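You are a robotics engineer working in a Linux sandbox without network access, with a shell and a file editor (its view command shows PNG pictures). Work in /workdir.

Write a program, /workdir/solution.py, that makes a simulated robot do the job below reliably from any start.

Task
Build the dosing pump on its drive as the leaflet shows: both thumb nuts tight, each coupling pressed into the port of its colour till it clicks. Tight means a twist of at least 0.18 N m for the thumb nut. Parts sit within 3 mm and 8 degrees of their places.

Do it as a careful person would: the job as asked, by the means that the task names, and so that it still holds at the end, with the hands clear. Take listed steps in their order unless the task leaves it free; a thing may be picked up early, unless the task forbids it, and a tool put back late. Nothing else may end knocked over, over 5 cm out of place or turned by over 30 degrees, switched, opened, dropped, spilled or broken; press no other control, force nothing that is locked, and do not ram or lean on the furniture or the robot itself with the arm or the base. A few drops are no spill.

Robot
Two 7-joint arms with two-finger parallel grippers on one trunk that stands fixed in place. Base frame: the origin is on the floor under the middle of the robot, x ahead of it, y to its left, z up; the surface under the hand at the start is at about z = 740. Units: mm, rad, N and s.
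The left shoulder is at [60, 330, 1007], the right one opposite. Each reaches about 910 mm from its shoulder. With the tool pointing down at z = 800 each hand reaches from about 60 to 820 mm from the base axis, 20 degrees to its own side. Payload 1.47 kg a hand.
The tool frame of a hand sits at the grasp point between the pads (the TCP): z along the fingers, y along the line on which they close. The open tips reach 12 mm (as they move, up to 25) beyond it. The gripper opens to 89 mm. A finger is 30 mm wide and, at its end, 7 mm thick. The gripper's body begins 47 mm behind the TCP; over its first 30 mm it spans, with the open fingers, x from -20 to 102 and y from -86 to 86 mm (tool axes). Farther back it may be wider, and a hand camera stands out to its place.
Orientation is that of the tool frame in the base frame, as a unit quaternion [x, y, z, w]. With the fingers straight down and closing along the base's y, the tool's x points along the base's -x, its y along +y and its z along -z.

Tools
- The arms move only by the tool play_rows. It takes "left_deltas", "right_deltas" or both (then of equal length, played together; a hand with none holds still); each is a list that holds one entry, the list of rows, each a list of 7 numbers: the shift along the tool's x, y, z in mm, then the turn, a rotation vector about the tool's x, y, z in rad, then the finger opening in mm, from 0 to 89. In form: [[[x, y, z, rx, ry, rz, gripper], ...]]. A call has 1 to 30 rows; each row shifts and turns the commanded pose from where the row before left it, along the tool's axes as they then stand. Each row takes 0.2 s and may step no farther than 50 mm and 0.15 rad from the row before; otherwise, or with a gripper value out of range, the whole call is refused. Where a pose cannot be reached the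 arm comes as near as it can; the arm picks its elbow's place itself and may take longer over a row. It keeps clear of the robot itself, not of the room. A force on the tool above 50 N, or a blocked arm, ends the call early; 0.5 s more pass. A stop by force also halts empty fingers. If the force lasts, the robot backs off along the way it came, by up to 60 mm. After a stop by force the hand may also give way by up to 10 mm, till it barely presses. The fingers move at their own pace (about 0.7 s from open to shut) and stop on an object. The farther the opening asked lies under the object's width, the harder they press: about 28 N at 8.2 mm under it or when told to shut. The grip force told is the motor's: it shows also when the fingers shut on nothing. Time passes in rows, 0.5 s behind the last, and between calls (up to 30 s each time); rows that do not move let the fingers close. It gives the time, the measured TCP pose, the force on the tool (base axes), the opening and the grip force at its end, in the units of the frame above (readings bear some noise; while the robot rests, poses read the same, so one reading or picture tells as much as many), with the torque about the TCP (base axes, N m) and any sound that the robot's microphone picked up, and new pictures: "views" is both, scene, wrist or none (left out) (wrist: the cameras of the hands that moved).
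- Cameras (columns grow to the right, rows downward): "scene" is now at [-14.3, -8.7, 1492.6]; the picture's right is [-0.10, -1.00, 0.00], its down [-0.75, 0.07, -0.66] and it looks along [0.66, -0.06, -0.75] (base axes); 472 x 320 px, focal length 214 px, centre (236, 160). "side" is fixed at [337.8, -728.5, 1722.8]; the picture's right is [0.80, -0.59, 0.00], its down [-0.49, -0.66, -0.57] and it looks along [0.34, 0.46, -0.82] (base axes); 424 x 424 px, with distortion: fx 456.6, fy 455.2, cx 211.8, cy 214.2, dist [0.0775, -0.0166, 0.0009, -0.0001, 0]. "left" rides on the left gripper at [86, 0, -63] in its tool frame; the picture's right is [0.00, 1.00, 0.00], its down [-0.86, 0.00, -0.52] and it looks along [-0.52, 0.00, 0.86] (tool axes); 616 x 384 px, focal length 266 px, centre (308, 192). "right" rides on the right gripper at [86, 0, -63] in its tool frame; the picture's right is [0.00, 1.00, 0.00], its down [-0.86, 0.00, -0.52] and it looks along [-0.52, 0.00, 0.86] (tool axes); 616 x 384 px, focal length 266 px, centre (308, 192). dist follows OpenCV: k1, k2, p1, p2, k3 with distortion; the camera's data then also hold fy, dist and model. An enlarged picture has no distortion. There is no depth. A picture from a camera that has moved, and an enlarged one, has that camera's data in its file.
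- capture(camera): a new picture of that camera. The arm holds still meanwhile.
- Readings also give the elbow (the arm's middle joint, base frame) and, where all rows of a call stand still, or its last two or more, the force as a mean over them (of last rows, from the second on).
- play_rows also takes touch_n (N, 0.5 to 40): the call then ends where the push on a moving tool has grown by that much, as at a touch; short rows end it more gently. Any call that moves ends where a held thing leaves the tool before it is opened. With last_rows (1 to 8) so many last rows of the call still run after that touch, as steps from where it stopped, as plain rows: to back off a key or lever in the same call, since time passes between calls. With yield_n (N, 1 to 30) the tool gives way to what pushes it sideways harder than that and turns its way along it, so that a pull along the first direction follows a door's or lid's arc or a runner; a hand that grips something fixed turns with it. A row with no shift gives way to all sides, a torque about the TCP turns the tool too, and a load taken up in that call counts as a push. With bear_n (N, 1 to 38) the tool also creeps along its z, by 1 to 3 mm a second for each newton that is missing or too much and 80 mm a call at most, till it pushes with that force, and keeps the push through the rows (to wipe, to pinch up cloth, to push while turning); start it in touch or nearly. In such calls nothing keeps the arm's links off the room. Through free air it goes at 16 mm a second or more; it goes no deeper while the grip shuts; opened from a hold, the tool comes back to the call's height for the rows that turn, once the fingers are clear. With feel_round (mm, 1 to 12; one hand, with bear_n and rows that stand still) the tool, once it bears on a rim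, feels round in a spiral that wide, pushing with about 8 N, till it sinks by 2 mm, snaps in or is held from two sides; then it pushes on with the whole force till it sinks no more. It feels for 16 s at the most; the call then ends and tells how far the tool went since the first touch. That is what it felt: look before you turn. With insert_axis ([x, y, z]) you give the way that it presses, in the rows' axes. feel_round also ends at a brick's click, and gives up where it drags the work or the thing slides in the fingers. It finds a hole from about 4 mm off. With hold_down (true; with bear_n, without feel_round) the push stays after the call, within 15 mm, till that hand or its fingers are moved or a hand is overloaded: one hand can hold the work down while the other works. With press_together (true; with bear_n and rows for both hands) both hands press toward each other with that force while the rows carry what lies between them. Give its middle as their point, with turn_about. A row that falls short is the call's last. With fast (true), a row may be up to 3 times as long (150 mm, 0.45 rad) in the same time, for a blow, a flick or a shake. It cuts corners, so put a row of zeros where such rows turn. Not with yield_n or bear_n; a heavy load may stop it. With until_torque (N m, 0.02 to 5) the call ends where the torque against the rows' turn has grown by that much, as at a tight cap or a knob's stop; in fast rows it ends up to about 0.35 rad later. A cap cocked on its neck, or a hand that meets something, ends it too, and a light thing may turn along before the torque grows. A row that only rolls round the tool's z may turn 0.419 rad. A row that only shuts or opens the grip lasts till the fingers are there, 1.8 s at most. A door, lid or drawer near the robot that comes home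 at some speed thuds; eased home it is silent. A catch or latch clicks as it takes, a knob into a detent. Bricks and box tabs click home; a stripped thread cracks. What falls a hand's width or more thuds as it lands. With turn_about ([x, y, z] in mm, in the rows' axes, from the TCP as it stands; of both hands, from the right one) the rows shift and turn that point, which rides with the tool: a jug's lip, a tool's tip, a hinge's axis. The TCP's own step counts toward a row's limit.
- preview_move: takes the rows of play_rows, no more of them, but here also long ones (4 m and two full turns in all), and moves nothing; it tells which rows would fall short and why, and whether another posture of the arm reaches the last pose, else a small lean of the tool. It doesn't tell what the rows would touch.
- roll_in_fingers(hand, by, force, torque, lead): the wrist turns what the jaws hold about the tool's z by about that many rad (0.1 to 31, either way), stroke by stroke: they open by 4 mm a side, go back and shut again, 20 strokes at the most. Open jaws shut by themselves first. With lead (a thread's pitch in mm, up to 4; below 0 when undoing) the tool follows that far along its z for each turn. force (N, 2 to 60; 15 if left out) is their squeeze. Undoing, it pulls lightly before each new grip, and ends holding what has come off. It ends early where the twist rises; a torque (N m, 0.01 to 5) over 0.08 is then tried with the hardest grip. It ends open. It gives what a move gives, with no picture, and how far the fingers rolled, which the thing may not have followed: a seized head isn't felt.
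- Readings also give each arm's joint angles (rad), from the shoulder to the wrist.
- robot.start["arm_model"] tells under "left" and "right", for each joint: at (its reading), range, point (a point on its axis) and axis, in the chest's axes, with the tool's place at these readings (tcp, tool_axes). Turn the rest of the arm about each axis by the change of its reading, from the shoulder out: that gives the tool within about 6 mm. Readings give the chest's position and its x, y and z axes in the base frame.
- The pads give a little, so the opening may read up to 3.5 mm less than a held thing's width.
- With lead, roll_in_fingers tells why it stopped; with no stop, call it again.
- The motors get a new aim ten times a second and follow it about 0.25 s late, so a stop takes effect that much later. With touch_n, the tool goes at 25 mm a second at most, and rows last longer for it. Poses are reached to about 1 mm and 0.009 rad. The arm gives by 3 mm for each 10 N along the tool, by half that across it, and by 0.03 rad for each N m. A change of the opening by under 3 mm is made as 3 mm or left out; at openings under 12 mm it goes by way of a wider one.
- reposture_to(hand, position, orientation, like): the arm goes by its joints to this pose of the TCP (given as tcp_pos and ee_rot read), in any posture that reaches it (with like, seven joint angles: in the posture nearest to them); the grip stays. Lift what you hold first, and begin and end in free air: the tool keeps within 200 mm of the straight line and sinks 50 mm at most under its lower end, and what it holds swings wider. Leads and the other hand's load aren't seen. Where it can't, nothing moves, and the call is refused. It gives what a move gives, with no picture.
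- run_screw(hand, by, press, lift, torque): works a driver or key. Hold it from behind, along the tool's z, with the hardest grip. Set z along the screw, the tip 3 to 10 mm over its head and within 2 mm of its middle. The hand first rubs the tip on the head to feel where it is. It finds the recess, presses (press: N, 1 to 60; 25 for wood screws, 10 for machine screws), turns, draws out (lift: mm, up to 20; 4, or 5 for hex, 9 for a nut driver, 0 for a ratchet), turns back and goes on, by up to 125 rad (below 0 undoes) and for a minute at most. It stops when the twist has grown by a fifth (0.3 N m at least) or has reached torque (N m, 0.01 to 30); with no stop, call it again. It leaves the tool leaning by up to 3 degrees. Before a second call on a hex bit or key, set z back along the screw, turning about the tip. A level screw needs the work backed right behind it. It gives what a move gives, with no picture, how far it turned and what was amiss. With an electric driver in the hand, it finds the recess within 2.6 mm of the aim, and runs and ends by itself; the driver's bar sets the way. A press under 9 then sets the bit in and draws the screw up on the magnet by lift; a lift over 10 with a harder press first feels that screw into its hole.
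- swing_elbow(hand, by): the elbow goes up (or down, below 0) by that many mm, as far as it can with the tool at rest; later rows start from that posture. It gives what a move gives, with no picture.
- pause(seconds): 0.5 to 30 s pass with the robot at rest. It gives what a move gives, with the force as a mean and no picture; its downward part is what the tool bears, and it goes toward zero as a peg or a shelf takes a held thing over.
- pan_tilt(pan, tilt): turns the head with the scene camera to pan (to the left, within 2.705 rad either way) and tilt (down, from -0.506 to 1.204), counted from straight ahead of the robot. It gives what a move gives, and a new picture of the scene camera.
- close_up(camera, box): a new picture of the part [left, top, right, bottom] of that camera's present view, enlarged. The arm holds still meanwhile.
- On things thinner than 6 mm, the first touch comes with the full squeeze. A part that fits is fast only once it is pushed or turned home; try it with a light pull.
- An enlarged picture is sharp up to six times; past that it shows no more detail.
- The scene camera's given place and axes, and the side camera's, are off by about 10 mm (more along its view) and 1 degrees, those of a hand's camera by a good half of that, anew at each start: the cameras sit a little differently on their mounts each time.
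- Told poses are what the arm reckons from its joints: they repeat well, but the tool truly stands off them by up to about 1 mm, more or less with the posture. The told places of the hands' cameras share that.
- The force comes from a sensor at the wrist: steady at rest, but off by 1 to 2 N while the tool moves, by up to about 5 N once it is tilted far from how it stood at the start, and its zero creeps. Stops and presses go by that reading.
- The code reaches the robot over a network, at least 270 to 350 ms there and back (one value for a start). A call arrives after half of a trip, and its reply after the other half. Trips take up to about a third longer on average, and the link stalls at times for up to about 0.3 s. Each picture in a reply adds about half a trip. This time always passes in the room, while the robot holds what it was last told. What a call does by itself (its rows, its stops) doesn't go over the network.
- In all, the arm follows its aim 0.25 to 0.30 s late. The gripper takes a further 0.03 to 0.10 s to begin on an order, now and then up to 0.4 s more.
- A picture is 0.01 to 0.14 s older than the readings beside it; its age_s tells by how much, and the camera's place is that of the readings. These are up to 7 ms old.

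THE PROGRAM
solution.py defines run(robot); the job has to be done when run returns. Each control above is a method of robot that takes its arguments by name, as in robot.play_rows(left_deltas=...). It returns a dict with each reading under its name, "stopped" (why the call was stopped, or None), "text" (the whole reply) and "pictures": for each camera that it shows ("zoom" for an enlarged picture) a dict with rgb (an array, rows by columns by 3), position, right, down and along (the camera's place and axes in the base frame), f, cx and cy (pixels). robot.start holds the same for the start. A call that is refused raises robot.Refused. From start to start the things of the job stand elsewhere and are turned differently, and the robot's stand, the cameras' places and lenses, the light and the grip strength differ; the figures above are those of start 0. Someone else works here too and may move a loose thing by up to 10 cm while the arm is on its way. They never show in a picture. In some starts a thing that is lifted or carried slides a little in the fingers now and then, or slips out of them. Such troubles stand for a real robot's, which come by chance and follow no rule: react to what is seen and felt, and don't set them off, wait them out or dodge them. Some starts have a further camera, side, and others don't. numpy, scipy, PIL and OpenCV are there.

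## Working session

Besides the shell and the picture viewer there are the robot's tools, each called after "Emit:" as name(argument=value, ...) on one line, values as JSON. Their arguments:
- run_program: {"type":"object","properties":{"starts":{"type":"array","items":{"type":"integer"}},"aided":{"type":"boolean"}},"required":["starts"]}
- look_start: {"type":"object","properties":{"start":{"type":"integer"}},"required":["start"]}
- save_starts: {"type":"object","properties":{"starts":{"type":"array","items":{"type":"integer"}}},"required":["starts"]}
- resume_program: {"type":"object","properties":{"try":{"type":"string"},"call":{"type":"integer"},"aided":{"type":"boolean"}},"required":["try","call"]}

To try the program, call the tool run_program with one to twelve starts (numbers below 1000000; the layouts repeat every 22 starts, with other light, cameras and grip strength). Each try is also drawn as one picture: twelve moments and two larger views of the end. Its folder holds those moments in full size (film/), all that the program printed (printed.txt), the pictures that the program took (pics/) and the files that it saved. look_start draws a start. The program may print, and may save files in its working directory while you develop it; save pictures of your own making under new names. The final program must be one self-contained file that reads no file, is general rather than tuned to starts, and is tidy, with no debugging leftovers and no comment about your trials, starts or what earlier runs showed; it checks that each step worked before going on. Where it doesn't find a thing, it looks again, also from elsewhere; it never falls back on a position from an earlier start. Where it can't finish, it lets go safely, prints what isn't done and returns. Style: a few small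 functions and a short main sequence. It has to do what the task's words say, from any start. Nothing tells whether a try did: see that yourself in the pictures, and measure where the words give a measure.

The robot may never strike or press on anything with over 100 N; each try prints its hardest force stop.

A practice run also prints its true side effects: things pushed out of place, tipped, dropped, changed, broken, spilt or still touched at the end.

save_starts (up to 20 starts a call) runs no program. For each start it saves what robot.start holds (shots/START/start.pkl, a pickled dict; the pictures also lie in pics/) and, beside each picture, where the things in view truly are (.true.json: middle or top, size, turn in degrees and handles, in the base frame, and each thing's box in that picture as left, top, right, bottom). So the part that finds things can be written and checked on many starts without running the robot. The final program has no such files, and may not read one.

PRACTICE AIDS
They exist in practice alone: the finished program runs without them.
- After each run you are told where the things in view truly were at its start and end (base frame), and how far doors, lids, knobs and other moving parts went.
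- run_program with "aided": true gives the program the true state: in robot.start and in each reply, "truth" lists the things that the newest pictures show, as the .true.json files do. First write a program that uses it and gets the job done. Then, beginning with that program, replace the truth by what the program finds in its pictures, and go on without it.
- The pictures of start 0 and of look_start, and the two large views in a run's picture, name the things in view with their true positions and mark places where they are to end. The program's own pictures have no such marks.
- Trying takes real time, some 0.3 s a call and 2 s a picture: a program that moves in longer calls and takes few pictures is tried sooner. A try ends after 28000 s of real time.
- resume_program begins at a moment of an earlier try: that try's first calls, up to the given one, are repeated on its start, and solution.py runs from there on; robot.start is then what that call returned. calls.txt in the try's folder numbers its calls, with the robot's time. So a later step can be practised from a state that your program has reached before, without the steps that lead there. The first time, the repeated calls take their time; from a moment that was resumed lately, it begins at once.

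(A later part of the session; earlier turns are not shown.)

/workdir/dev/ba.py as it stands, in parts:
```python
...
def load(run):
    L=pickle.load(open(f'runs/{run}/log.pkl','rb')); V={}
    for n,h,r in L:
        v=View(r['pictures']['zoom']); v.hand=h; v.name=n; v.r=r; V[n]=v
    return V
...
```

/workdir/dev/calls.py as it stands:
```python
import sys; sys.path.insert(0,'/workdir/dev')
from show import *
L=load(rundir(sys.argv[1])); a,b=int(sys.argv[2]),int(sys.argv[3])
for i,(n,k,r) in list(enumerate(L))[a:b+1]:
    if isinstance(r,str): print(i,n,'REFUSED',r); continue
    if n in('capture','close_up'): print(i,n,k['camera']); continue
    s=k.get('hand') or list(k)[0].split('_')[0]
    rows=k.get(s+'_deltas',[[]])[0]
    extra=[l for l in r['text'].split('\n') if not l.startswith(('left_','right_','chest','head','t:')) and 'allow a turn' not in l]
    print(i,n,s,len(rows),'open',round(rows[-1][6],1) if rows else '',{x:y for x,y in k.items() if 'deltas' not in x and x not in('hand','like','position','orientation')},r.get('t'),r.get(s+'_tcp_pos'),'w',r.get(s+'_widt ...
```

View /workdir/start0/pics/000_scene.png

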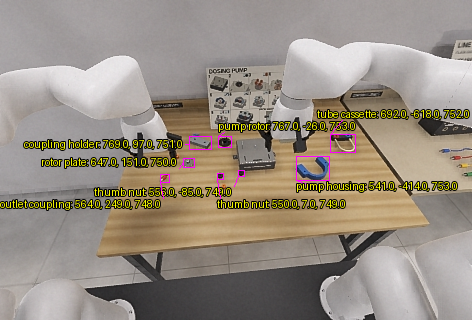

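```bash
cd /workdir; for r in runs/01[3-8]_*; do echo == $r; grep -n 'click' $r/dev.txt | cut -c1-200; done; for s in 0 1 2 3 11; do echo "=== $s"; sed -n '/^\[[0-9]*\] nut/,$p' runs/018_start$s/dev.txt | cut -c1-200 | grep -v '^\(t:\|left_\|right_\|chest\|head\| t:\)' | grep -v 'swing\|away\|  miss\|strokes\|  find\|  seen\|  grip' ; done
```

```text
== runs/013_start0
== runs/014_start0
== runs/015_start0
== runs/016_start0
== runs/017_start0
== runs/018_start0
== runs/018_start1
== runs/018_start11
== runs/018_start2
== runs/018_start21
== runs/018_start3
=== 0
[189] nut [550.02   7.06 747.3 ] right cost 0.67 lean 0.00 direct
[195]   load 0.47 [ 1.17 -0.3  -0.72] [-0.08  2.95  0.  ] [0.41 0.47 0.48 0.45]
[198]   load 0.38 [ 0.96 -0.09 -0.93] [ 0.37  0.04 -0.  ] [0.39 0.37 0.4  0.39]
[198]   seat drive 0.29 [ 0.18 -0.07  1.04] [ 0.02 -0.82 -0.03]
[198]   change [ 1.2   0.54 -2.39] [ 0.52  0.05 -0.05]
[200]   lower 7.06 left 1.78 [-1.2 -0.4  3.3] False
[200]   seated [ 0.65 -0.09 13.46] [ 0.34  0.73  0.04  1.26 -0.02  1.2   0.11]
[201]   roll [ 660.9 -102.9  859.9] [ 0.   0.4 -0.1] 
fingers rolled: 18.5
[202]   roll [ 660.6 -103.   857.7] [-0.2  0.4 -0.4] 
fingers rolled: 15.708
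[203]   roll [ 660.  -102.9  857.1] [-0.2  0.   0. ] 
fingers rolled: 4.032
stopped: the twist at the wrist rose to the torque asked for
[205] nut [556.67 -84.8  747.57] right cost 4.14 lean 0.00 direct
[211]   load 0.35 [ 0.73 -0.16 -0.78] [0.13 3.13 0.  ] [0.36 0.33 0.36 0.34]
[214]   load 0.49 [ 2.11 -0.08 -1.45] [-0.43 -0.4  -0.  ] [0.51 0.51 0.51 0.52]
[214]   seat drive 0.31 [0.18 0.24 1.15] [-0.38 -0.62  0.1 ]
[214]   change [ 1.95 -3.06 -0.82] [-0.38  0.   -0.53]
[216]   lower 6.97 left 1.00 [-1.1 -0.3  2.1] False
[216]   seated [-0.43  0.17 12.78] [ 0.1   0.61  0.11  1.47 -0.09  1.11 -0.03]
[217]   roll [ 661.1 -218.1  867.1] [-0.6  0.2 -0.1] 
fingers rolled: 18.675
[218]   roll [ 661.1 -217.2  865.3] [-0.4 -0.2 -0.1] 
fingers rolled: 15.882
[219]   roll [ 660.6 -217.5  864.6] [-0.4  0.2 -0.3] 
fingers rolled: 5.376
stopped: the twist at the wrist rose to the torque asked for
[221] inlet coupling [823.85 125.45 747.75] left cost 10.35 lean 25.00 relay
[229]   load 0.45 [-0.31 -0.3   0.42] [ 0.99  1.1  -0.02] [0.45 0.44 0.46 0.44]
[232]   lower 15 left 2.20 [-2.   0.4  0.1] True
[234] inlet coupling [ 480.   -149.84  748.4 ] left cost 2.52 lean 10.00 direct
[236] inlet coupling [ 479.93 -158.33  748.34] left cost 2.53 lean 10.00 direct
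[242]   load 0.51 [ 1.02 -0.28  0.27] [ 0.15  0.58 -0.  ] [0.41 0.5  0.52 0.46]
[246]   load 0.46 [2.79 0.86 0.1 ] [ 0.19 -3.21  0.  ] [0.2  0.46 0.49 0.46]
[246]   seat drive 0.59 [ 0.74 -2.    0.07] [-0.64  0.37  0.99]
[246]   seat cassette 0.86 [ 0.12 -0.47  0.05] [-0.    0.    0.05]
[246]   change [ 0.87 -3.56 -3.25] [-1.24  3.32 -0.12]
[249]   load 0.49 [-0.34 -1.05  1.47] [-0.04  0.07 -0.  ] [0.11 0.5  0.51 0.5 ]
[249]   seat drive 0.40 [-0.22  0.1   0.8 ] [-1.01 -1.05  1.32]
[249]   seat cassette 0.73 [ 0.07 -0.05 -0.  ] [ 0.    0.   -0.16]
[249]   change [ 0.54  0.19 -0.11] [-1.22  0.08 -0.31]
[251]   lower 15.50 left 14.52 [ 0.5 -3.5  4.4] True
[251]   seated [ 0.06 -0.06 15.6 ] [ 1.14  1.18 -0.11  1.   -1.27  1.47 -0.97]
[259]   lower 25 left 16.38 [-0.6 -0.1  0.3] True
[259]   top 13.11
[260]   press 13.11 [-0.4 -0.1  3.5] []
[261]   press 13.31 [-0.8 -0.2  5.7] []
[262]   press 13.31 [-1.  -0.1  8.4] []
[263]   press 13.31 [-1.2 -0.1 10.9] []
[264]   press 13.31 [-0.7  0.2 13.4] []
[265]   press 13.21 [-0.9  0.3 15.7] []
[266]   press 13.41 [-0.8  0.7 18. ] []
[267]   press 13.11 [-0.4  0.9 20.7] []
[269] outlet coupling [563.5  249.08 747.67] left cost 4.01 lean 10.00 direct
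[277]   load 0.47 [ 0.77 -0.23  0.64] [0.  0.4 0. ] [0.48 0.49 0.48 0.43]
[281]   load 0.44 [-0.72 -0.02 -1.66] [-0.02 -0.66  0.  ] [0.44 0.42 0.46 0.44]
[281]   seat drive 0.29 [-0.6   1.45 -1.14] [ 0.38  0.15 -1.5 ]
[281]   seat cassette 0.32 [ 0.16 -0.02 -0.28] [ 0.   -0.03 -0.2 ]
[281]   change [-2.11 -2.98 -0.99] [-1.59  0.83  0.33]
[283]   lower 14.70 left 7.74 [-0.8 -3.1  3.6] True
[283]   seated [-0.13  0.66  9.47] [ 1.11  1.13 -0.04  1.13 -1.54  1.3   2.24]
[291]   lower 25 left 12.50 [-0.6  0.1  0.6] True
[291]   top 10.91
[292]   press 10.61 [-0.4 -0.2  3.5] []
[293]   press 10.61 [-0.5 -0.2  6.1] []
[294]   press 10.21 [-0.3 -0.2  7.2] []
[295]   press 6.81 [-0.5 -0.2  6.7] []
[296]   press 6.81 [-0.7 -0.4  8.8] []
[297]   press 6.41 [-0.5 -0.6 11. ] []
[298]   press 6.31 [-1.1 -0.2 12.5] []
[299]   press 6.21 [-2.  -0.6 15.3] []
=== 1
[212] nut [479.07 -13.91 747.33] right cost 0.67 lean 0.00 direct
[218]   load 0.43 [ 0.9  -0.12 -0.96] [-0.09  1.74 -0.  ] [0.44 0.4  0.42 0.41]
[221]   load 0.40 [ 1.81  0.07 -1.23] [-0.22  0.91 -0.  ] [0.41 0.39 0.42 0.42]
[221]   seat drive 0.24 [ 1.57 -1.29  1.54] [ 0.5   0.14 -0.51]
[221]   change [ 2.05  1.36 -3.09] [-0.15 -1.    0.64]
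[223]   lower 7.67 left 1.46 [-0.7 -0.3  2.5] False
[223]   seated [ 0.45 -0.19 12.67] [ 0.31  0.65  0.22  1.42 -0.15  1.14  0.04]
[224]   roll [610.4 -51.4 863.8] [ 0.1  0.1 -0.5] 
fingers rolled: 18.675
[225]   roll [610.8 -51.5 861.5] [ 0.1 -0.1 -0.2] 
fingers rolled: 15.708
[226]   roll [610.7 -51.5 860.7] [-0.2  0.1 -0.5] 
fingers rolled: 5.411
stopped: the twist at the wrist rose to the torque asked for
[228] nut [692.34 -67.64 747.17] right cost 5.32 lean 0.00 relay
[234]   load 0.37 [-0.62 -0.27  0.15] [ 0.08 -0.4  -0.  ] [0.37 0.38 0.33 0.29]
[236]   lower 15 left 1.67 [ 0.1  0.4 -0.2] True
[238] nut [480.    14.98 748.5 ] right cost 0.75 lean 0.00 direct
[244]   load 0.38 [ 1.21  0.05 -1.23] [ 0.51  2.98 -0.  ] [0.39 0.38 0.38 0.4 ]
[247]   load 0.41 [ 2.01 -0.43 -1.37] [-0.49 -0.25  0.  ] [0.42 0.42 0.44 0.43]
[247]   seat drive 0.34 [ 0.88 -0.22  0.5 ] [-0.27 -0.09  0.81]
[247]   change [ 2.95  0.75 -3.02] [-0.6   0.32 -0.65]
[250]   load 0.44 [ 0.06 -0.05 -0.21] [-0.06 -0.1   0.  ] [0.43 0.43 0.44 0.43]
[250]   seat drive 0.34 [0.16 0.17 0.12] [-0.33 -0.1   0.09]
[250]   change [ 0.35 -0.6  -0.98] [ 0.09  0.06 -0.3 ]
[252]   lower 6.75 left 0.21 [-0.5  0.1  1.3] False
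[252]   seated [ 0.54  0.43 12.15] [ 0.21  0.5   0.1   1.64 -0.06  1.06  0.06]
[253]   roll [ 610.7 -167.9  867.9] [ 0.1  0.4 -0.3] 
fingers rolled: 18.85
[254]   roll [ 611.2 -167.5  865.9] [-0.1  0.  -0.5] 
fingers rolled: 15.708
[255]   roll [ 611.3 -167.8  865.8] [-0.2  0.  -0.3] 
fingers rolled: 5.411
stopped: the twist at the wrist rose to the torque asked for
[257] inlet coupling [639.22 320.31 747.78] left cost 4.31 lean 10.00 direct
[265]   load 0.46 [ 0.83 -0.43  1.1 ] [0.13 0.21 0.  ] [0.47 0.48 0.48 0.41]
[268]   load 0.49 [-0.42  0.31 -0.6 ] [-0.02 -0.19 -0.  ] [0.5  0.5  0.51 0.49]
[268]   seat drive 0.39 [ 1.44  0.57 -0.37] [-0.08  0.29 -0.28]
[268]   seat cassette 0.48 [ 0.24  0.02 -0.03] [-0.   -0.01 -0.06]
[268]   change [-0.37  0.46  1.48] [-0.07  0.17  0.31]
[272]   lower 15.57 left 12.10 [0.2 0.8 0.8] True
[272]   seated [ 0.26 -0.13 13.07] [ 1.34  0.93 -0.34  1.5  -1.19  1.31  2.35]
[280]   lower 25 left 14.40 [-0.2  0.  -0.6] True
[280]   top 9.94
[281]   press 10.04 [-0.2 -0.1  1.7] []
[282]   press 9.74 [-0.2 -0.1  4.4] []
[283]   press 9.34 [ 0.  -0.3  6.9] []
[284]   press 8.94 [-0.3 -0.5  8.2] []
[285]   press 5.54 [-0.9 -0.2  7.1] []
[286]   press 5.44 [-2.1 -0.6 10.3] []
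[287]   press 5.44 [-2.9 -0.4 13.2] []
[288]   press 5.34 [-3.7 -0.9 16.3] []
[290] outlet coupling [606.99 170.58 747.74] left cost 3.79 lean 10.00 direct
[298]   load 0.45 [0.44 0.17 0.83] [ 0.08  0.23 -0.  ] [0.45 0.45 0.46 0.38]
[301]   load 0.51 [-0.1  -0.3  -0.77] [-0.  -0.5  0. ] [0.52 0.51 0.52 0.5 ]
[301]   seat drive 0.32 [ 0.46  0.72 -0.41] [-0.02  0.31 -0.23]
[301]   seat cassette 0.38 [ 0.18 -0.29 -0.09] [ 0.01 -0.03 -0.18]
[301]   change [ 0.15 -0.    0.38] [-0.26  0.49 -0.09]
[303]   lower 15.49 left 12.13 [0.1 0.7 1.3] True
[303]   seated [-0.26 -0.64 13.19] [ 1.28  1.09 -0.21  1.2  -1.22  1.43  2.25]
[311]   lower 25 left 12.65 [-0.8 -0.1 -0.4] True
[311]   top 10.08
[312]   press 9.98 [-0.4 -0.4  2.1] []
[313]   press 9.78 [-0.5 -0.7  4.5] []
[314]   press 6.48 [-0.6 -0.6  3.8] []
[315]   press 6.18 [-1.  -0.6  6. ] []
[316]   press 5.98 [-0.7 -0.5  7.5] []
[317]   press 5.88 [-1.8 -0.8 10.7] []
[318]   press 5.88 [-3.2 -1.2 13.7] []
[319]   press 5.78 [-3.  -1.1 16.5] []
=== 2
[232] nut [436.27  70.96 748.47] right cost 0.67 lean 0.00 direct
[238]   load 0.39 [ 0.89 -0.17 -1.21] [-0.33 -0.79 -0.  ] [0.4  0.37 0.39 0.36]
[241]   load 0.36 [ 1.42 -0.31 -1.26] [-0.12 -1.02 -0.  ] [0.38 0.34 0.35 0.35]
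[241]   seat drive 0.37 [0.49 0.2  0.04] [-0.44  0.22 -0.12]
[241]   change [ 1.74  0.05 -1.59] [-0.03  1.14  0.09]
[243]   lower 7.30 left 2.10 [-0.1  0.1  0.6] True
[243]   seated [ 0.38 -0.02 13.6 ] [ 0.12  0.52  0.33  1.64 -0.18  0.99 -0.02]
[244]   roll [ 607.5 -100.6  873.7] [-0.1 -0.1 -0.2] 
fingers rolled: 9.564
stopped: the grip shut on nothing
[246] nut [701.98 -58.79 747.31] right cost 1.37 lean 0.00 direct
[252]   load 0.28 [1.25 0.13 0.18] [0.1 1.8 0. ] [0.28 0.2  0.29 0.28]
[255]   load 0.46 [ 0.21 -0.   -1.28] [-0.12  0.82 -0.  ] [0.48 0.42 0.47 0.47]
[255]   seat drive 0.29 [ 0.44 -0.34  1.28] [-0.4   0.01  0.13]
[255]   change [ 0.55  0.18 -2.93] [-0.06 -0.8   0.12]
[259]   lower 6.59 left -0.27 [-0.5 -0.1  2. ] False
[259]   seated [ 0.27 -0.12 11.79] [ 0.05  0.45  0.18  1.72 -0.09  1.03  0.  ]
[260]   roll [ 612.1 -218.7  867.4] [ 0.   0.4 -0.2] 
fingers rolled: 19.024
[261]   roll [ 612.3 -218.7  865.9] [-0.2  0.  -0.1] 
fingers rolled: 15.359
[262]   roll [ 615.  -220.1  868.9] [-0.6  0.1  0.2] 
fingers rolled: 5.829
[264] inlet coupling [ 714.9  -236.01  747.36] right cost 7.73 lean 0.00 direct
[270]   load 0.42 [2.05 0.01 1.77] [-0.15  0.41  0.  ] [0.4  0.45 0.41 0.39]
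[273]   load 0.43 [-0.91  0.18 -1.16] [ 0.18 -0.7  -0.  ] [0.44 0.43 0.45 0.45]
[273]   seat drive 0.36 [ 0.09 -0.01 -0.38] [ 0.2  -0.16  0.06]
[273]   seat cassette 0.44 [-0.12  0.63 -0.22] [ 0.02 -0.01  0.6 ]
[273]   change [ 0.1   0.26 -0.64] [ 0.77  1.04 -0.06]
[277]   lower 15.27 left 7.80 [-2.1  0.3 -1.1] True
[277]   seated [ 0.1  -0.58  9.01] [ 1.1   1.13 -0.37  1.28 -0.86  1.82  2.36]
[282]   lower 25 left 12.37 [-0.5  0.1  0.8] True
[282]   top 9.18
[283]   press 9.08 [-0.5 -0.3  3.9] []
[284]   press 8.98 [-0.3 -0.6  6.3] []
[285]   press 6.78 [ 0.  -0.5  5. ] []
[286]   press 5.78 [-0.3 -0.3  7.6] []
[287]   press 5.48 [-0.2 -0.5  8.9] []
[288]   press 4.88 [-0.5 -0.6 11.2] []
[289]   press 4.48 [-2.  -1.  14.9] []
[290]   press 4.48 [-2.3 -0.8 16.1] []
[292] outlet coupling [762.6  176.88 747.47] left cost 7.39 lean 10.00 relay
[300]   load 0.53 [ 0.91  0.08 -0.02] [-0.81  0.05  0.  ] [0.53 0.5  0.53 0.5 ]
[302]   lower 15 left 3.13 [0.1 0.1 0.9] True
[304] outlet coupling [440.   -80.32 748.4 ] left cost 2.68 lean 10.00 direct
[306] outlet coupling [431.51 -79.7  748.26] left cost 2.73 lean 10.00 direct
[312]   load 0.45 [ 0.22  0.06 -0.61] [-0.15  0.56  0.  ] [0.24 0.41 0.46 0.38]
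[315]   load 0.53 [0.46 0.31 0.55] [-0.   -0.99  0.  ] [0.54 0.53 0.54 0.53]
[315]   seat drive 0.46 [-0.11  1.02 -0.26] [ 0.14 -0.62 -0.26]
[315]   seat cassette 0.45 [0.16 0.15 0.15] [ 0.01 -0.01 -0.04]
[315]   change [ 0.5   1.06 -0.53] [0.65 1.06 0.29]
[317]   lower 14.88 left 8.71 [-0.5 -0.3  1.4] True
[317]   seated [ 0.2   0.94 10.24] [ 1.18  1.01 -0.02  1.31 -1.52  1.33 -0.84]
[325]   lower 25 left 13.11 [-0.1  0.   0.7] True
[325]   top 10.03
[326]   press 9.93 [-0.3 -0.2  3.8] []
[327]   press 9.13 [-0.2 -0.2  6. ] []
[328]   press 8.73 [-0.2 -0.1  7.3] []
[329]   press 5.93 [-0.5 -0.4  7.2] []
[330]   press 5.73 [-1.8 -0.7 10.1] []
[331]   press 5.63 [-2.7 -0.2 13.4] []
[332]   press 5.53 [-2.5  0.1 16. ] []
[333]   press 5.43 [-1.8  0.  16.9] []
=== 3
[194] nut [583.59 179.41 747.91] left cost 0.67 lean 0.00 direct
[203]   load 0.43 [ 0.93  0.12 -0.99] [0.14 1.59 0.  ] [0.44 0.37 0.44 0.37]
[206]   load 0.43 [ 0.53 -0.01 -0.45] [ 0.29 -2.67  0.  ] [0.44 0.42 0.42 0.42]
[206]   seat drive 0.33 [-0.38  0.56 -0.75] [-0.14 -0.21  0.03]
[206]   change [-0.04 -0.5   0.15] [ 0.16  2.59 -0.17]
[210]   lower 7.55 left 2.84 [-0.3  0.1  0.3] True
[210]   seated [-0.24  0.41 14.15] [ 0.28  0.77  0.25  1.23 -0.2   1.15  0.02]
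[211]   roll [659.9  48.7 869.2] [ 0.4  0.1 -0.1] 
fingers rolled: 18.675
[212]   roll [657.9  49.4 871.7] [0.6 0.1 0.6] 
fingers rolled: 1.466
stopped: the grip shut on nothing
[214] nut [698.58 306.65 747.16] left cost 4.34 lean 0.00 relay
[220]   load 0.52 [-0.28  0.17  0.24] [0.1  0.02 0.  ] [0.48 0.52 0.46 0.42]
[222]   lower 15 left 1.87 [ 0.4 -0.3  0.5] True
[224] nut [480.    -4.67 748.5 ] right cost 0.75 lean 0.00 direct
[234]   load 0.46 [-0.17  0.42  0.02] [ 0.12  0.51 -0.  ] [0.47 0.47 0.45 0.35]
[237]   load 0.47 [ 1.99 -0.14 -1.12] [ 0.01 -0.99 -0.  ] [0.5  0.39 0.44 0.45]
[237]   seat drive 0.33 [ 0.26 -0.45  1.09] [-0.47 -0.31  0.2 ]
[237]   change [ 1.74  1.07 -3.12] [ 0.23  0.93 -0.19]
[239]   lower 7.39 left 2.77 [-0.1 -0.3 -0.5] True
[239]   seated [-0.09  0.17 14.19] [ 0.26  0.75  0.23  1.26 -0.17  1.14 -0.03]
[240]   roll [659.7 -68.2 867.1] [ 0.4  0.  -0.5] 
fingers rolled: 18.675
[241]   roll [660.  -67.9 863.6] [ 0.6  0.1 -0.6] 
fingers rolled: 15.882
[242]   roll [659.9 -68.  862.1] [ 0.7  0.1 -0.5] 
fingers rolled: 5.219
stopped: the twist at the wrist rose to the torque asked for
[244] inlet coupling [685.7   88.22 747.58] left cost 17.60 lean 10.00 relay
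[250] TROUBLE the inlet coupling is not in the fingers
[273] inlet coupling [686.03  90.59 747.45] left cost 15.52 lean 0.00 relay
[276] TROUBLE the hand met something on its way down to the inlet coupling
[299] inlet coupling [686.03  90.53 747.94] left cost 15.53 lean 0.00 relay
[305]   load 0.46 [1.19 0.57 4.81] [ 0.66  0.85 -0.01] [0.07 0.51 0.49 0.46]
[307]   lower 15 left 3.56 [ 0.4  0.2 -0.2] True
[309] inlet coupling [480.   65.1 748.4] right cost 2.55 lean 10.00 direct
[318]   load 0.53 [-0.13  0.06 -0.36] [0.11 0.14 0.  ] [0.54 0.53 0.53 0.51]
[321]   load 0.58 [ 0.89 -0.1   0.59] [-0.03 -0.71 -0.  ] [0.59 0.59 0.59 0.59]
[321]   seat drive 0.48 [2.49 0.59 0.97] [ 0.1  -0.2  -0.54]
[321]   seat cassette 0.86 [ 0.   -0.87 -0.04] [-0.01 -0.    0.05]
[321]   change [-0.45  1.1   1.91] [ 0.5   0.72 -0.06]
[323]   lower 14.91 left 11.51 [2.1 1.4 1.4] True
[323]   seated [ 0.34 -0.27 13.01] [ 0.94  0.83  0.04  1.63 -1.54  1.41 -0.7 ]
[331]   lower 25 left 12.92 [ 0.4  0.4 -0.2] True
[331]   top 9.99
[332]   press 9.89 [0.3 0.2 2.7] []
[333]   press 9.49 [0.5 0.5 3.5] []
[334]   press 8.79 [0.3 0.2 6.5] []
[335]   press 8.29 [0.3 0.3 8. ] []
[336]   press 5.19 [0.1 0.2 6.7] []
[337]   press 5.09 [-0.9  0.6  9.3] []
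[338]   press 5.09 [-1.7  1.1 12. ] []
[339]   press 4.99 [-2.7  2.2 14.8] []
[341] outlet coupling [817.43 351.46 747.81] left cost 7.91 lean 15.00 relay
[347]   load 0.53 [0.02 0.31 0.55] [-0.16  0.39 -0.  ] [0.5  0.53 0.52 0.49]
[350]   lower 15 left 2.14 [ 0.   0.4 -0.2] True
[352] outlet coupling [480.   -74.88 748.4 ] right cost 3.12 lean 10.00 direct
[357] outlet coupling [485.75 -75.78 748.29] right cost 3.08 lean 10.00 direct
[363]   load 0.51 [-0.14  0.18 -0.28] [-0.12  0.26  0.  ] [0.51 0.5  0.51 0.49]
[366]   load 0.55 [ 0.93 -0.27  0.83] [ 0.16 -0.83 -0.  ] [0.56 0.55 0.56 0.56]
[366]   seat drive 0.45 [-0.61  0.54  0.02] [ 0.23 -1.    0.51]
[366]   seat cassette 0.50 [ 0.12 -0.04  0.09] [-0.01  0.01 -0.02]
[366]   change [ 0.64 -0.29 -1.58] [-0.21  0.79 -0.07]
[368]   lower 15.96 left 9.54 [2.4 1.6 1.6] True
[368]   seated [ 0.54  0.03 10.16] [ 0.85  0.7   0.06  1.86 -1.63  1.36 -0.58]
[374]   lower 25 left 12.24 [ 0.7 -0.1  0.2] True
[374]   top 9.27
[375]   press 9.17 [ 0.5 -0.1  2.7] []
[376]   press 8.97 [0.5 0.1 5. ] []
[377]   press 8.47 [0.5 0.1 6.5] []
[378]   press 5.37 [0.2 0.1 5.5] []
[379]   press 5.27 [0.1 0.  7.5] []
[380]   press 5.07 [-1.3 -0.4 10.4] []
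[381]   press 4.97 [-0.8 -0.2 12.3] []
[382]   press 4.97 [-1.7 -0.9 14.9] []
=== 11
[186] nut [614.09  92.08 747.05] left cost 0.76 lean 0.00 direct
[194]   load 0.50 [-0.54 -0.06  0.02] [ 0.01 -0.29  0.  ] [0.48 0.51 0.46 0.42]
[197]   load 0.48 [ 1.29 -0.34 -0.42] [-0.02 -0.67 -0.  ] [0.5  0.5  0.47 0.46]
[197]   seat drive 0.25 [-0.66  1.67  0.48] [-0.31 -0.19  0.38]
[197]   change [-0.18 -0.67 -0.29] [ 0.19  0.54 -0.33]
[200]   lower 7.81 left 2.92 [-0.9  0.7  2.9] False
[200]   seated [ 0.17 -0.07 14.01] [ 0.41  0.8   0.31  1.19 -0.24  1.16  0.21]
[201]   roll [610.1 -51.2 864.4] [ 0.4  0.  -0.3] 
fingers rolled: 18.85
[202]   roll [610.3 -51.2 862.1] [ 0.2  0.  -0.3] 
fingers rolled: 15.708
[203]   roll [609.8 -51.7 860.5] [ 0.2  0.  -0.2] 
fingers rolled: 5.393
stopped: the twist at the wrist rose to the torque asked for
[205] nut [674.54  62.56 746.5 ] left cost 4.37 lean 0.00 relay
[211]   load 0.50 [-0.56 -0.2   0.44] [ 0.11 -0.38  0.  ] [0.49 0.51 0.46 0.39]
[213]   lower 15 left 1.21 [ 0.2 -0.2 -0.4] True
[215] nut [480.    14.88 748.5 ] right cost 0.75 lean 0.00 direct
[225]   load 0.46 [ 1.14  0.3  -1.07] [-0.07 -0.52  0.  ] [0.48 0.41 0.4  0.39]
[228]   load 0.50 [ 0.93 -0.2  -0.71] [-0.19 -0.67 -0.  ] [0.51 0.51 0.46 0.46]
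[228]   seat drive 0.35 [-0.03 -0.75 -0.1 ] [-0.26  0.34 -0.01]
[228]   change [-0.95  1.04 -0.5 ] [-0.12  0.67  0.29]
[232]   lower 7.11 left 2.45 [-1.5 -0.2  3.6] False
[232]   seated [ 0.88  0.5  14.11] [ 0.1   0.45  0.22  1.73 -0.12  0.96  0.11]
[233]   roll [ 613.2 -167.8  869.2] [-0.5 -0.1  0.7] 
fingers rolled: 2.793
stopped: the grip shut on nothing
[235] inlet coupling [718.71  75.55 746.67] left cost 2.46 lean 10.00 direct
[243]   load 0.57 [-1.03  0.   -0.9 ] [-0.05  0.09 -0.  ] [0.59 0.59 0.58 0.53]
[247]   load 0.64 [ 0.17 -0.18 -0.25] [ 0.17 -0.19 -0.  ] [0.65 0.64 0.64 0.58]
[247]   seat drive 0.48 [-0.29 -0.62  0.7 ] [ 0.14 -0.33  0.54]
[247]   seat cassette 0.63 [ 0.1  -0.01  0.  ] [ 0.    0.   -0.39]
[247]   change [ 0.29  0.71 -0.39] [-0.12  0.01 -0.19]
[249]   lower 15.96 left 13.47 [-0.2  0.  -0.3] True
[249]   seated [ 0.44 -0.48 14.08] [ 0.96  0.92  0.21  1.48 -1.51  1.6  -0.75]
[257]   lower 25 left -0.71 [-0.5  0.2  0.5] False
[257]   top -3.66
[258]   press -5.76 [-0.6  0.2  0.4] []
[259]   press -7.66 [-0.6  0.1  0.6] []
[260]   press -9.66 [-0.9  0.   0.7] []
[261]   press -11.76 [-0.7  0.1  0.6] []
[262]   press -13.76 [-0.8  0.   0.6] []
[263]   press -15.66 [-1.   0.1  0.5] []
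[264]   press -17.76 [-0.7  0.   0.4] []
[265]   press -19.76 [-0.8  0.2  0.6] []
[267] outlet coupling [540.27 154.66 747.47] right cost 3.00 lean 10.00 direct
[273]   load 0.50 [-1.58 -0.25 -0.84] [-0.26  0.24  0.  ] [0.51 0.52 0.52 0.38]
[277]   load 0.61 [0.66 0.45 0.14] [ 0.14 -0.4  -0.  ] [0.61 0.62 0.61 0.55]
[277]   seat drive 0.37 [-0.04 -0.04 -0.26] [-0.   -0.07  0.2 ]
[277]   seat cassette 0.32 [-0.05 -0.36  0.01] [-0.   -0.   -0.53]
[277]   change [ 0.78 -0.77 -1.03] [ 0.26  0.33 -0.35]
[279]   lower 16.04 left 12.51 [-2.9  1.5  4.6] True
[279]   seated [ 0.59  0.39 13.04] [ 0.88  0.46 -0.04  2.27 -1.68  1.3  -0.42]
[284]   lower 25 left 12.62 [-0.7  0.1  0.7] True
[284]   top 9.75
[285]   press 9.55 [-0.9  0.2  3.2] []
[286]   press 9.45 [-0.7  0.1  5.8] []
[287]   press 8.45 [-1.1 -0.2  6.9] []
[288]   press 5.55 [-0.7 -0.2  6.1] []
[289]   press 5.45 [-1.7  0.3  9. ] []
[290]   press 5.15 [-3.3 -0.3 12.6] []
[291]   press 5.15 [-3.8 -0.8 15. ] []
[292]   press 5.45 [-4.5 -1.1 18.1] []
```

```bash
cd /workdir; ls runs/018_start1 runs/018_start1/film; cat runs/018_start1/printed.txt | head; python3 - <<'E'
import sys; sys.path.insert(0,'/workdir/dev')
from show import *
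for s in (0,1,2,3,11,21):
    L=load(f'018_start{s}')
    for i,(n,k,r) in enumerate(L):
        if isinstance(r,dict):
            h=[l for l in r['text'].split('\n') if 'heard' in l]
            if h: print(s,i,n,h)
E
python3 dev/calls.py 18_1 262 322; python3 dev/show.py 18_1 289,320,268,301 2
```

```text
runs/018_start1:
calls.txt
dev.txt
film
film.png
log.pkl
notes.pkl
pics
printed.txt
solution.py

runs/018_start1/film:
00_0s.png
01_26s.png
02_77s.png
03_127s.png
04_164s.png
05_211s.png
06_280s.png
07_358s.png
08_445s.png
09_670s.png
10_883s.png
11_1082s.png
roller the roller is not in the fingers
calls 324 cpu 92
21 235 roll_in_fingers ['heard: thud']
262 play_rows left 12 open 25.8 {'touch_n': 3} 936.1 [647.5, 319.6, 769.4] w 25.7 g 0.0 F [0.2, 0.9, 0.5]  []
263 play_rows left 3 open 7.8 {} 937.9 [647.5, 319.7, 769.7] w 16.7 g 22.7 F [0.2, 1.0, 0.6]  []
264 play_rows left 4 open 7.8 {} 939.5 [646.8, 319.8, 803.9] w 16.7 g 22.7 F [0.0, 0.9, 0.2]  []
265 close_up left
266 play_rows left 25 open 7.8 {} 946.1 [531.7, -91.1, 858.1] w 16.7 g 22.7 F [0.0, 0.9, 1.0]  []
267 close_up left
268 capture left
269 play_rows left 2 open 7.8 {'touch_n': 3} 949.8 [533.4, -90.1, 852.0] w 16.7 g 22.8 F [0.4, 0.9, 0.9]  []
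270 play_rows left 1 open 7.8 {'touch_n': 3} 950.8 [533.3, -90.1, 851.9] w 16.7 g 22.7 F [0.4, 0.6, 1.0]  []
271 play_rows left 1 open 7.8 {'touch_n': 3} 951.8 [533.3, -90.2, 852.0] w 16.7 g 23.3 F [0.4, 0.7, 1.1]  []
272 play_rows left 11 open 7.8 {'touch_n': 4} 953.8 [533.4, -91.0, 848.5] w 16.7 g 22.9 F [0.2, 0.8, 0.8]  ["stopped in row 6 (left hand): the force on the tool changed by as much as was asked; the commanded pose now lies on the row's line, as far along as th"]
273 play_rows left 3 open 22.7 {} 955.4 [533.2, -90.9, 848.8] w 22.9 g 0.0 F [0.1, 0.5, 1.0]  []
274 play_rows left 8 open 22.7 {'touch_n': 4} 957.9 [532.4, -91.0, 878.9] w 22.9 g 0.1 F [0.4, 0.8, 0.9]  []
275 play_rows left 30 open 22.7 {} 964.9 [537.8, 303.3, 909.7] w 22.9 g 0.2 F [0.4, 0.5, 0.5]  []
276 play_rows left 14 open 22.7 {} 968.5 [541.1, 540.8, 928.4] w 22.9 g 0.2 F [0.4, 0.6, 0.5]  []
277 reposture_to left 0 open  {} 969.9 [540.3, 540.1, 930.3] w 22.9 g 0.2 F [0.2, 0.6, 0.5]  []
278 play_rows right 27 open 38.1 {} 976.2 [553.6, -79.6, 897.2] w 38.1 g 0.1 F [-0.4, -0.3, -0.6]  []
279 play_rows right 3 open 0.0 {} 978.1 [553.6, -79.7, 897.2] w 0.0 g 23.5 F [-0.4, -0.3, -0.4]  []
280 play_rows right 17 open 0.0 {'touch_n': 3} 980.9 [554.0, -79.3, 886.6] w 0.0 g 22.6 F [-0.2, 0.0, -0.6]  ["stopped in row 10 (right hand): the force on the tool changed by as much as was asked; the commanded pose now lies on the row's line, as far along as "]
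281 play_rows right 5 open 0.0 {} 982.7 [553.7, -79.6, 886.7] w 0.0 g 22.2 F [-0.2, -0.1, 1.7]  []
282 play_rows right 5 open 0.0 {} 984.6 [554.2, -79.6, 886.4] w 0.0 g 22.3 F [-0.2, -0.1, 4.4]  []
283 play_rows right 5 open 0.0 {} 986.4 [554.3, -79.1, 886.0] w 0.0 g 22.2 F [0.0, -0.3, 6.9]  []
284 play_rows right 5 open 0.0 {} 988.2 [554.8, -79.0, 885.6] w 0.0 g 22.4 F [-0.3, -0.5, 8.2]  []
285 play_rows right 5 open 0.0 {} 990.1 [554.1, -79.3, 882.2] w 0.0 g 21.6 F [-0.9, -0.2, 7.1]  []
286 play_rows right 5 open 0.0 {} 991.9 [554.3, -78.9, 882.1] w 0.0 g 22.2 F [-2.1, -0.6, 10.3]  []
287 play_rows right 5 open 0.0 {} 993.8 [554.4, -78.4, 882.1] w 0.0 g 22.0 F [-2.9, -0.4, 13.2]  []
288 play_rows right 5 open 0.0 {} 995.6 [555.2, -78.1, 882.0] w 0.0 g 22.0 F [-3.7, -0.9, 16.3]  []
289 play_rows right 7 open 0.0 {} 997.8 [552.7, -79.9, 901.2] w 0.0 g 23.1 F [-0.4, 0.0, -0.5]  []
290 close_up right
291 play_rows right 27 open 0.0 {} 1004.9 [541.0, -539.6, 930.7] w 0.0 g 22.9 F [-0.2, 0.2, -0.4]  []
292 reposture_to right 0 open  {} 1006.0 [539.9, -540.2, 930.0] w 0.0 g 22.4 F [-0.3, 0.1, -0.4]  []
293 play_rows left 23 open 25.8 {} 1011.5 [612.7, 174.7, 814.4] w 25.7 g 0.0 F [0.1, 0.8, 0.5]  []
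294 capture left
295 play_rows left 12 open 25.8 {'touch_n': 3} 1015.3 [613.4, 174.1, 768.2] w 25.7 g 0.0 F [0.1, 0.7, 0.5]  []
296 play_rows left 3 open 7.8 {} 1016.9 [613.5, 174.1, 768.5] w 16.7 g 23.0 F [0.0, 0.7, 0.8]  []
297 play_rows left 4 open 7.8 {} 1018.5 [614.3, 174.0, 803.6] w 16.7 g 23.3 F [0.1, 0.7, 0.4]  []
298 close_up left
299 play_rows left 26 open 7.8 {} 1025.3 [534.1, -149.9, 856.9] w 16.7 g 23.6 F [0.6, 0.6, 1.3]  []
300 close_up left
301 capture left
302 play_rows left 2 open 7.8 {'touch_n': 3} 1029.5 [534.3, -149.8, 851.4] w 16.7 g 22.8 F [0.2, 0.8, 1.0]  []
303 play_rows left 11 open 7.8 {'touch_n': 4} 1031.3 [534.1, -150.3, 848.1] w 16.7 g 23.0 F [0.1, 0.7, 1.3]  ["stopped in row 5 (left hand): the force on the tool changed by as much as was asked; the commanded pose now lies on the row's line, as far along as th"]
304 play_rows left 3 open 22.7 {} 1033.0 [534.1, -150.2, 848.1] w 22.9 g 0.1 F [0.0, 1.0, 1.0]  []
305 play_rows left 8 open 22.7 {'touch_n': 4} 1035.4 [534.8, -149.7, 877.7] w 22.9 g 0.0 F [0.2, 0.7, 0.9]  []
306 play_rows left 30 open 22.7 {} 1042.5 [537.3, 245.1, 908.1] w 22.9 g 0.1 F [0.4, 0.5, 0.5]  []
307 play_rows left 17 open 22.7 {} 1046.7 [539.7, 540.9, 929.8] w 22.9 g 0.0 F [0.3, 0.6, 0.2]  []
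308 reposture_to left 0 open  {} 1047.8 [539.6, 540.7, 929.9] w 22.9 g 0.1 F [0.1, 0.6, 0.4]  []
309 play_rows right 24 open 0.0 {} 1053.5 [551.9, -139.3, 899.4] w 0.0 g 22.7 F [-0.6, -0.4, -0.4]  []
310 play_rows right 3 open 0.0 {} 1055.0 [551.9, -139.5, 899.4] w 0.0 g 22.7 F [-0.5, -0.2, -0.3]  []
311 play_rows right 17 open 0.0 {'touch_n': 3} 1058.0 [552.5, -139.3, 886.3] w 0.0 g 23.2 F [-0.8, -0.1, -0.4]  ["stopped in row 11 (right hand): the force on the tool changed by as much as was asked; the commanded pose now lies on the row's line, as far along as "]
312 play_rows right 5 open 0.0 {} 1059.9 [551.8, -139.4, 886.2] w 0.0 g 22.7 F [-0.4, -0.4, 2.1]  []
313 play_rows right 5 open 0.0 {} 1061.7 [552.5, -139.2, 886.0] w 0.0 g 21.2 F [-0.5, -0.7, 4.5]  []
314 play_rows right 5 open 0.0 {} 1063.6 [552.1, -139.5, 882.7] w 0.0 g 22.1 F [-0.6, -0.6, 3.8]  []
315 play_rows right 5 open 0.0 {} 1065.4 [552.8, -138.9, 882.4] w 0.0 g 22.1 F [-1.0, -0.6, 6.0]  []
316 play_rows right 5 open 0.0 {} 1067.2 [552.8, -138.9, 882.2] w 0.0 g 21.8 F [-0.7, -0.5, 7.5]  []
317 play_rows right 5 open 0.0 {} 1069.1 [553.0, -138.8, 882.1] w 0.0 g 22.2 F [-1.8, -0.8, 10.7]  []
318 play_rows right 5 open 0.0 {} 1070.9 [553.4, -138.3, 882.1] w 0.0 g 22.0 F [-3.2, -1.2, 13.7]  []
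319 play_rows right 5 open 0.0 {} 1072.7 [553.6, -138.1, 882.0] w 0.0 g 22.0 F [-3.0, -1.1, 16.5]  []
320 play_rows right 7 open 0.0 {} 1075.0 [552.0, -139.6, 900.8] w 0.0 g 22.7 F [-0.4, -0.3, -0.8]  []
321 close_up right
322 play_rows right 24 open 0.0 {} 1081.2 [539.6, -539.5, 929.3] w 0.0 g 23.0 F [-0.3, -0.2, -0.6]  []
2
```

```bash
cd /workdir; python3 dev/show.py 18_1 290,321,267,300 2
```

```text
4
```

View /tmp/s.png

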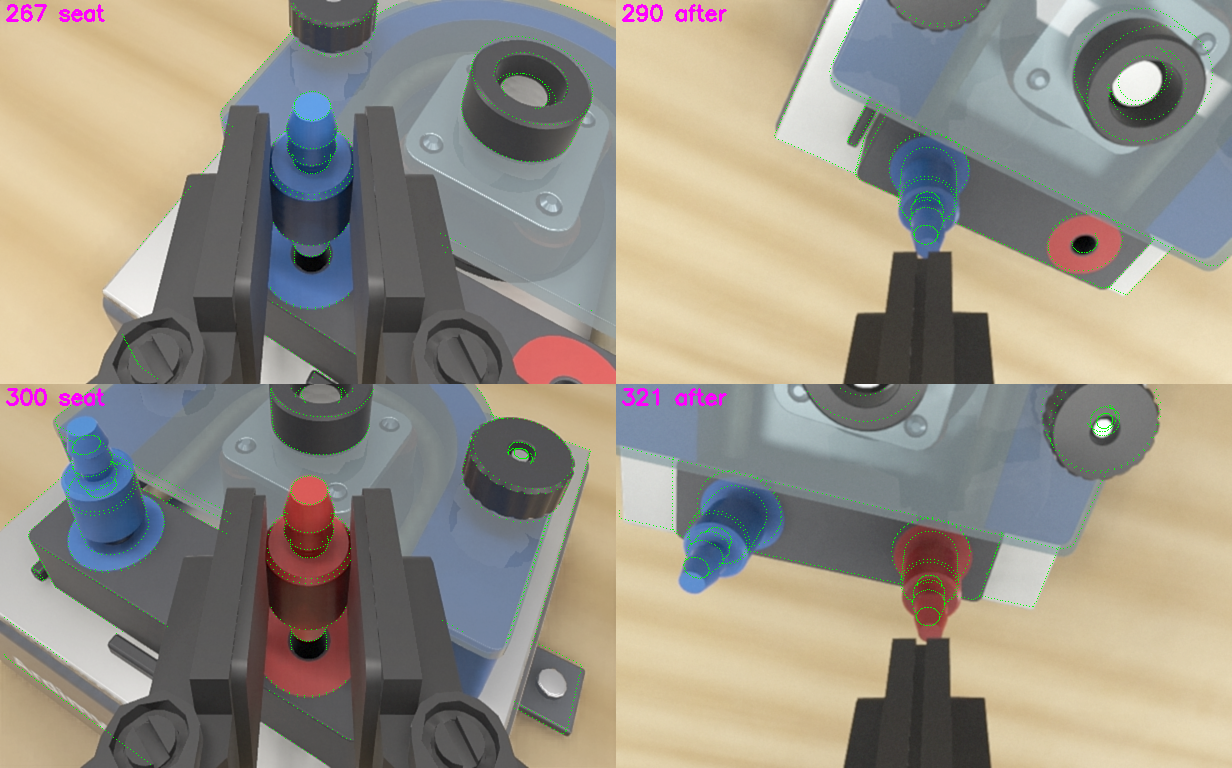

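View /workdir/runs/018_start1/film.png

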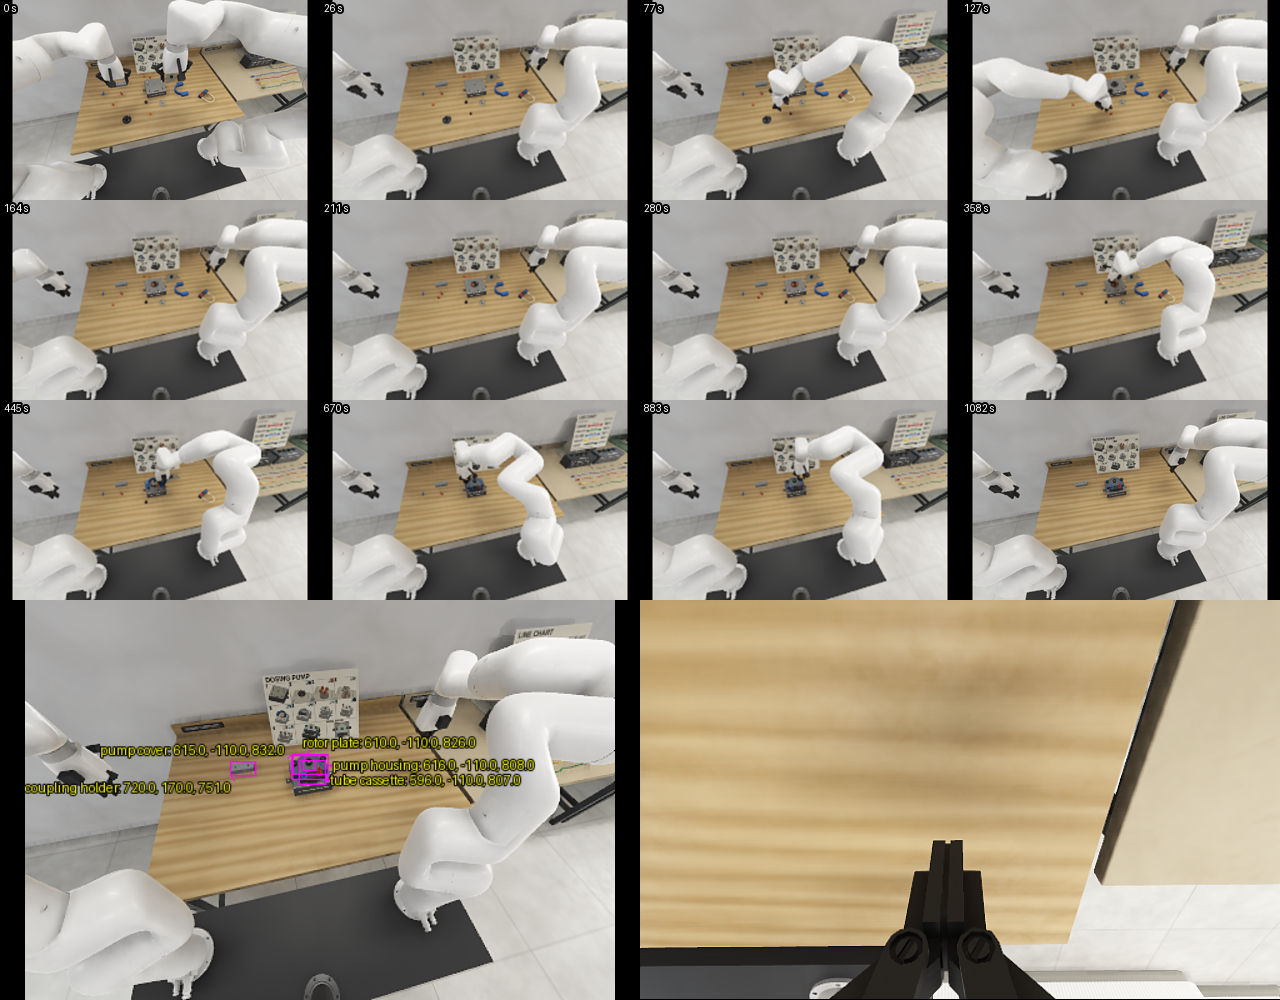

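```bash
cd /workdir; python3 - <<'E'
import sys; sys.path.insert(0,'/workdir/dev')
from show import *
for s in (0,1,2,3,11,21):
    L=load(f'018_start{s}')
    for i,(n,k,r) in enumerate(L):
        if n=='roll_in_fingers':
            h=k['hand']
            if L[i-1][0]!=n:
                q=L[i-1][2]; print(s,'before',i-1,q[h+'_tcp_pos'],q[h+'_contact_force'],q[h+'_ft_torque'],q[h+'_width'])
            print('     ',r[h+'_tcp_pos'],r[h+'_contact_force'],r[h+'_width'],r.get('fingers rolled'),r.get('strokes'),r['stopped'])
print(L[204][2]['text'])
E
python3 dev/show.py 18_21 196,205,229,236 2
```

```text
0 before 200 [661.6, -101.8, 870.1] [-1.2, -0.4, 3.3] [-0.05, 0.06, 0.0] 25.6
      [660.9, -102.9, 859.9] [0.0, 0.4, -0.1] 38.4 18.5 7 None
      [660.6, -103.0, 857.7] [-0.2, 0.4, -0.4] 38.4 15.708 6 None
      [660.0, -102.9, 857.1] [-0.2, 0.0, 0.0] 38.4 4.032 4 the twist at the wrist rose to the torque asked for
0 before 216 [661.4, -216.8, 870.6] [-1.1, -0.3, 2.1] [-0.02, -0.02, -0.01] 25.2
      [661.1, -218.1, 867.1] [-0.6, 0.2, -0.1] 38.4 18.675 7 None
      [661.1, -217.2, 865.3] [-0.4, -0.2, -0.1] 38.0 15.882 6 None
      [660.6, -217.5, 864.6] [-0.4, 0.2, -0.3] 38.0 5.376 4 the twist at the wrist rose to the torque asked for
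1 before 223 [612.9, -50.4, 870.3] [-0.7, -0.3, 2.5] [-0.02, 0.06, 0.0] 25.1
      [610.4, -51.4, 863.8] [0.1, 0.1, -0.5] 38.4 18.675 7 None
      [610.8, -51.5, 861.5] [0.1, -0.1, -0.2] 38.4 15.708 6 None
      [610.7, -51.5, 860.7] [-0.2, 0.1, -0.5] 38.4 5.411 4 the twist at the wrist rose to the torque asked for
1 before 252 [614.4, -166.9, 871.5] [-0.5, 0.1, 1.3] [-0.04, 0.03, 0.0] 25.1
      [610.7, -167.9, 867.9] [0.1, 0.4, -0.3] 38.4 18.85 7 None
      [611.2, -167.5, 865.9] [-0.1, 0.0, -0.5] 38.4 15.708 6 None
      [611.3, -167.8, 865.8] [-0.2, 0.0, -0.3] 38.1 5.411 4 the twist at the wrist rose to the torque asked for
2 before 243 [612.5, -102.0, 873.5] [-0.1, 0.1, 0.6] [-0.01, 0.03, 0.02] 25.9
      [607.5, -100.6, 873.7] [-0.1, -0.1, -0.2] 0.0 9.564 6 the grip shut on nothing
2 before 259 [612.7, -218.1, 869.5] [-0.5, -0.1, 2.0] [0.01, 0.05, 0.03] 25.5
      [612.1, -218.7, 867.4] [0.0, 0.4, -0.2] 39.2 19.024 7 None
      [612.3, -218.7, 865.9] [-0.2, 0.0, -0.1] 38.5 15.359 6 None
      [615.0, -220.1, 868.9] [-0.6, 0.1, 0.2] 38.1 5.829 4 it turns too hard, or the strokes slip, at about 0.04 N m
3 before 210 [659.7, 48.6, 871.0] [-0.3, 0.1, 0.3] [-0.03, 0.03, 0.02] 25.9
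      [659.9, 48.7, 869.2] [0.4, 0.1, -0.1] 39.6 18.675 7 None
      [657.9, 49.4, 871.7] [0.6, 0.1, 0.6] 0.0 1.466 2 the grip shut on nothing
3 before 239 [661.5, -66.3, 870.6] [-0.1, -0.3, -0.5] [-0.01, 0.05, 0.0] 25.6
      [659.7, -68.2, 867.1] [0.4, 0.0, -0.5] 39.2 18.675 7 None
      [660.0, -67.9, 863.6] [0.6, 0.1, -0.6] 38.3 15.882 6 None
      [659.9, -68.0, 862.1] [0.7, 0.1, -0.5] 38.3 5.219 4 the twist at the wrist rose to the torque asked for
11 before 200 [609.6, -52.3, 871.6] [-0.9, 0.7, 2.9] [0.08, 0.1, -0.01] 26.0
      [610.1, -51.2, 864.4] [0.4, 0.0, -0.3] 39.6 18.85 7 None
      [610.3, -51.2, 862.1] [0.2, 0.0, -0.3] 38.4 15.708 6 None
      [609.8, -51.7, 860.5] [0.2, 0.0, -0.2] 38.4 5.393 4 the twist at the wrist rose to the torque asked for
11 before 232 [613.5, -167.1, 872.8] [-1.5, -0.2, 3.6] [-0.03, -0.05, 0.0] 25.2
      [613.2, -167.8, 869.2] [-0.5, -0.1, 0.7] 0.0 2.793 2 the grip shut on nothing
21 before 201 [610.9, -150.6, 869.3] [0.0, -0.9, 3.1] [0.06, 0.07, 0.01] 25.4
      [608.5, -151.6, 862.9] [0.0, -0.3, 0.6] 38.2 18.85 7 None
      [609.0, -151.4, 859.8] [-0.3, -0.7, 0.7] 38.2 15.359 6 None
      [609.5, -151.8, 858.2] [0.0, -0.3, 1.2] 38.2 5.742 4 the twist at the wrist rose to the torque asked for
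21 before 234 [613.3, -267.1, 872.2] [-0.1, -0.7, 2.0] [0.1, -0.03, 0.02] 25.7
      [612.9, -266.4, 869.4] [-0.4, -0.6, 1.0] 0.0 3.142 2 the grip shut on nothing
t: 640.5
left_tcp_pos: [539.9, 540.3, 929.0]
left_ee_rot: [1.0, -0.001, -0.001, 0.0]
left_contact_force: [-0.7, -0.7, -0.8]
left_mean force: [-0.76, -0.82, -0.63]
left_ft_torque: [0.09, -0.1, 0.0]
left_width: 33.5
left_grip_force: 0.0
left_joint angles: [-0.407, 0.215, -0.005, 1.887, 0.002, 1.042, -0.415]
left_elbow: [163.9, 375.2, 1282.0]
right_tcp_pos: [609.5, -151.8, 858.2]
right_ee_rot: [-0.666, 0.746, -0.01, 0.007]
right_contact_force: [0.0, -0.3, 1.2]
right_mean force: [-0.03, -0.37, 1.09]
right_ft_torque: [0.02, -0.01, 0.02]
right_width: 38.2
right_grip_force: 0.0
right_joint angles: [0.501, 0.464, -0.211, 1.758, 0.105, 0.909, 1.932]
right_elbow: [221.1, -254.9, 1246.0]
chest position: [-0.0, 0.1, 1007.0]
chest axes: [[1.0, 0.0, 0.0], [0.0, 1.0, 0.0], [0.0, 0.0, 1.0]]
head pan, tilt: [-0.347, 0.904]
fingers rolled: 5.742
strokes: 4
stopped: the twist at the wrist rose to the torque asked for
2
```

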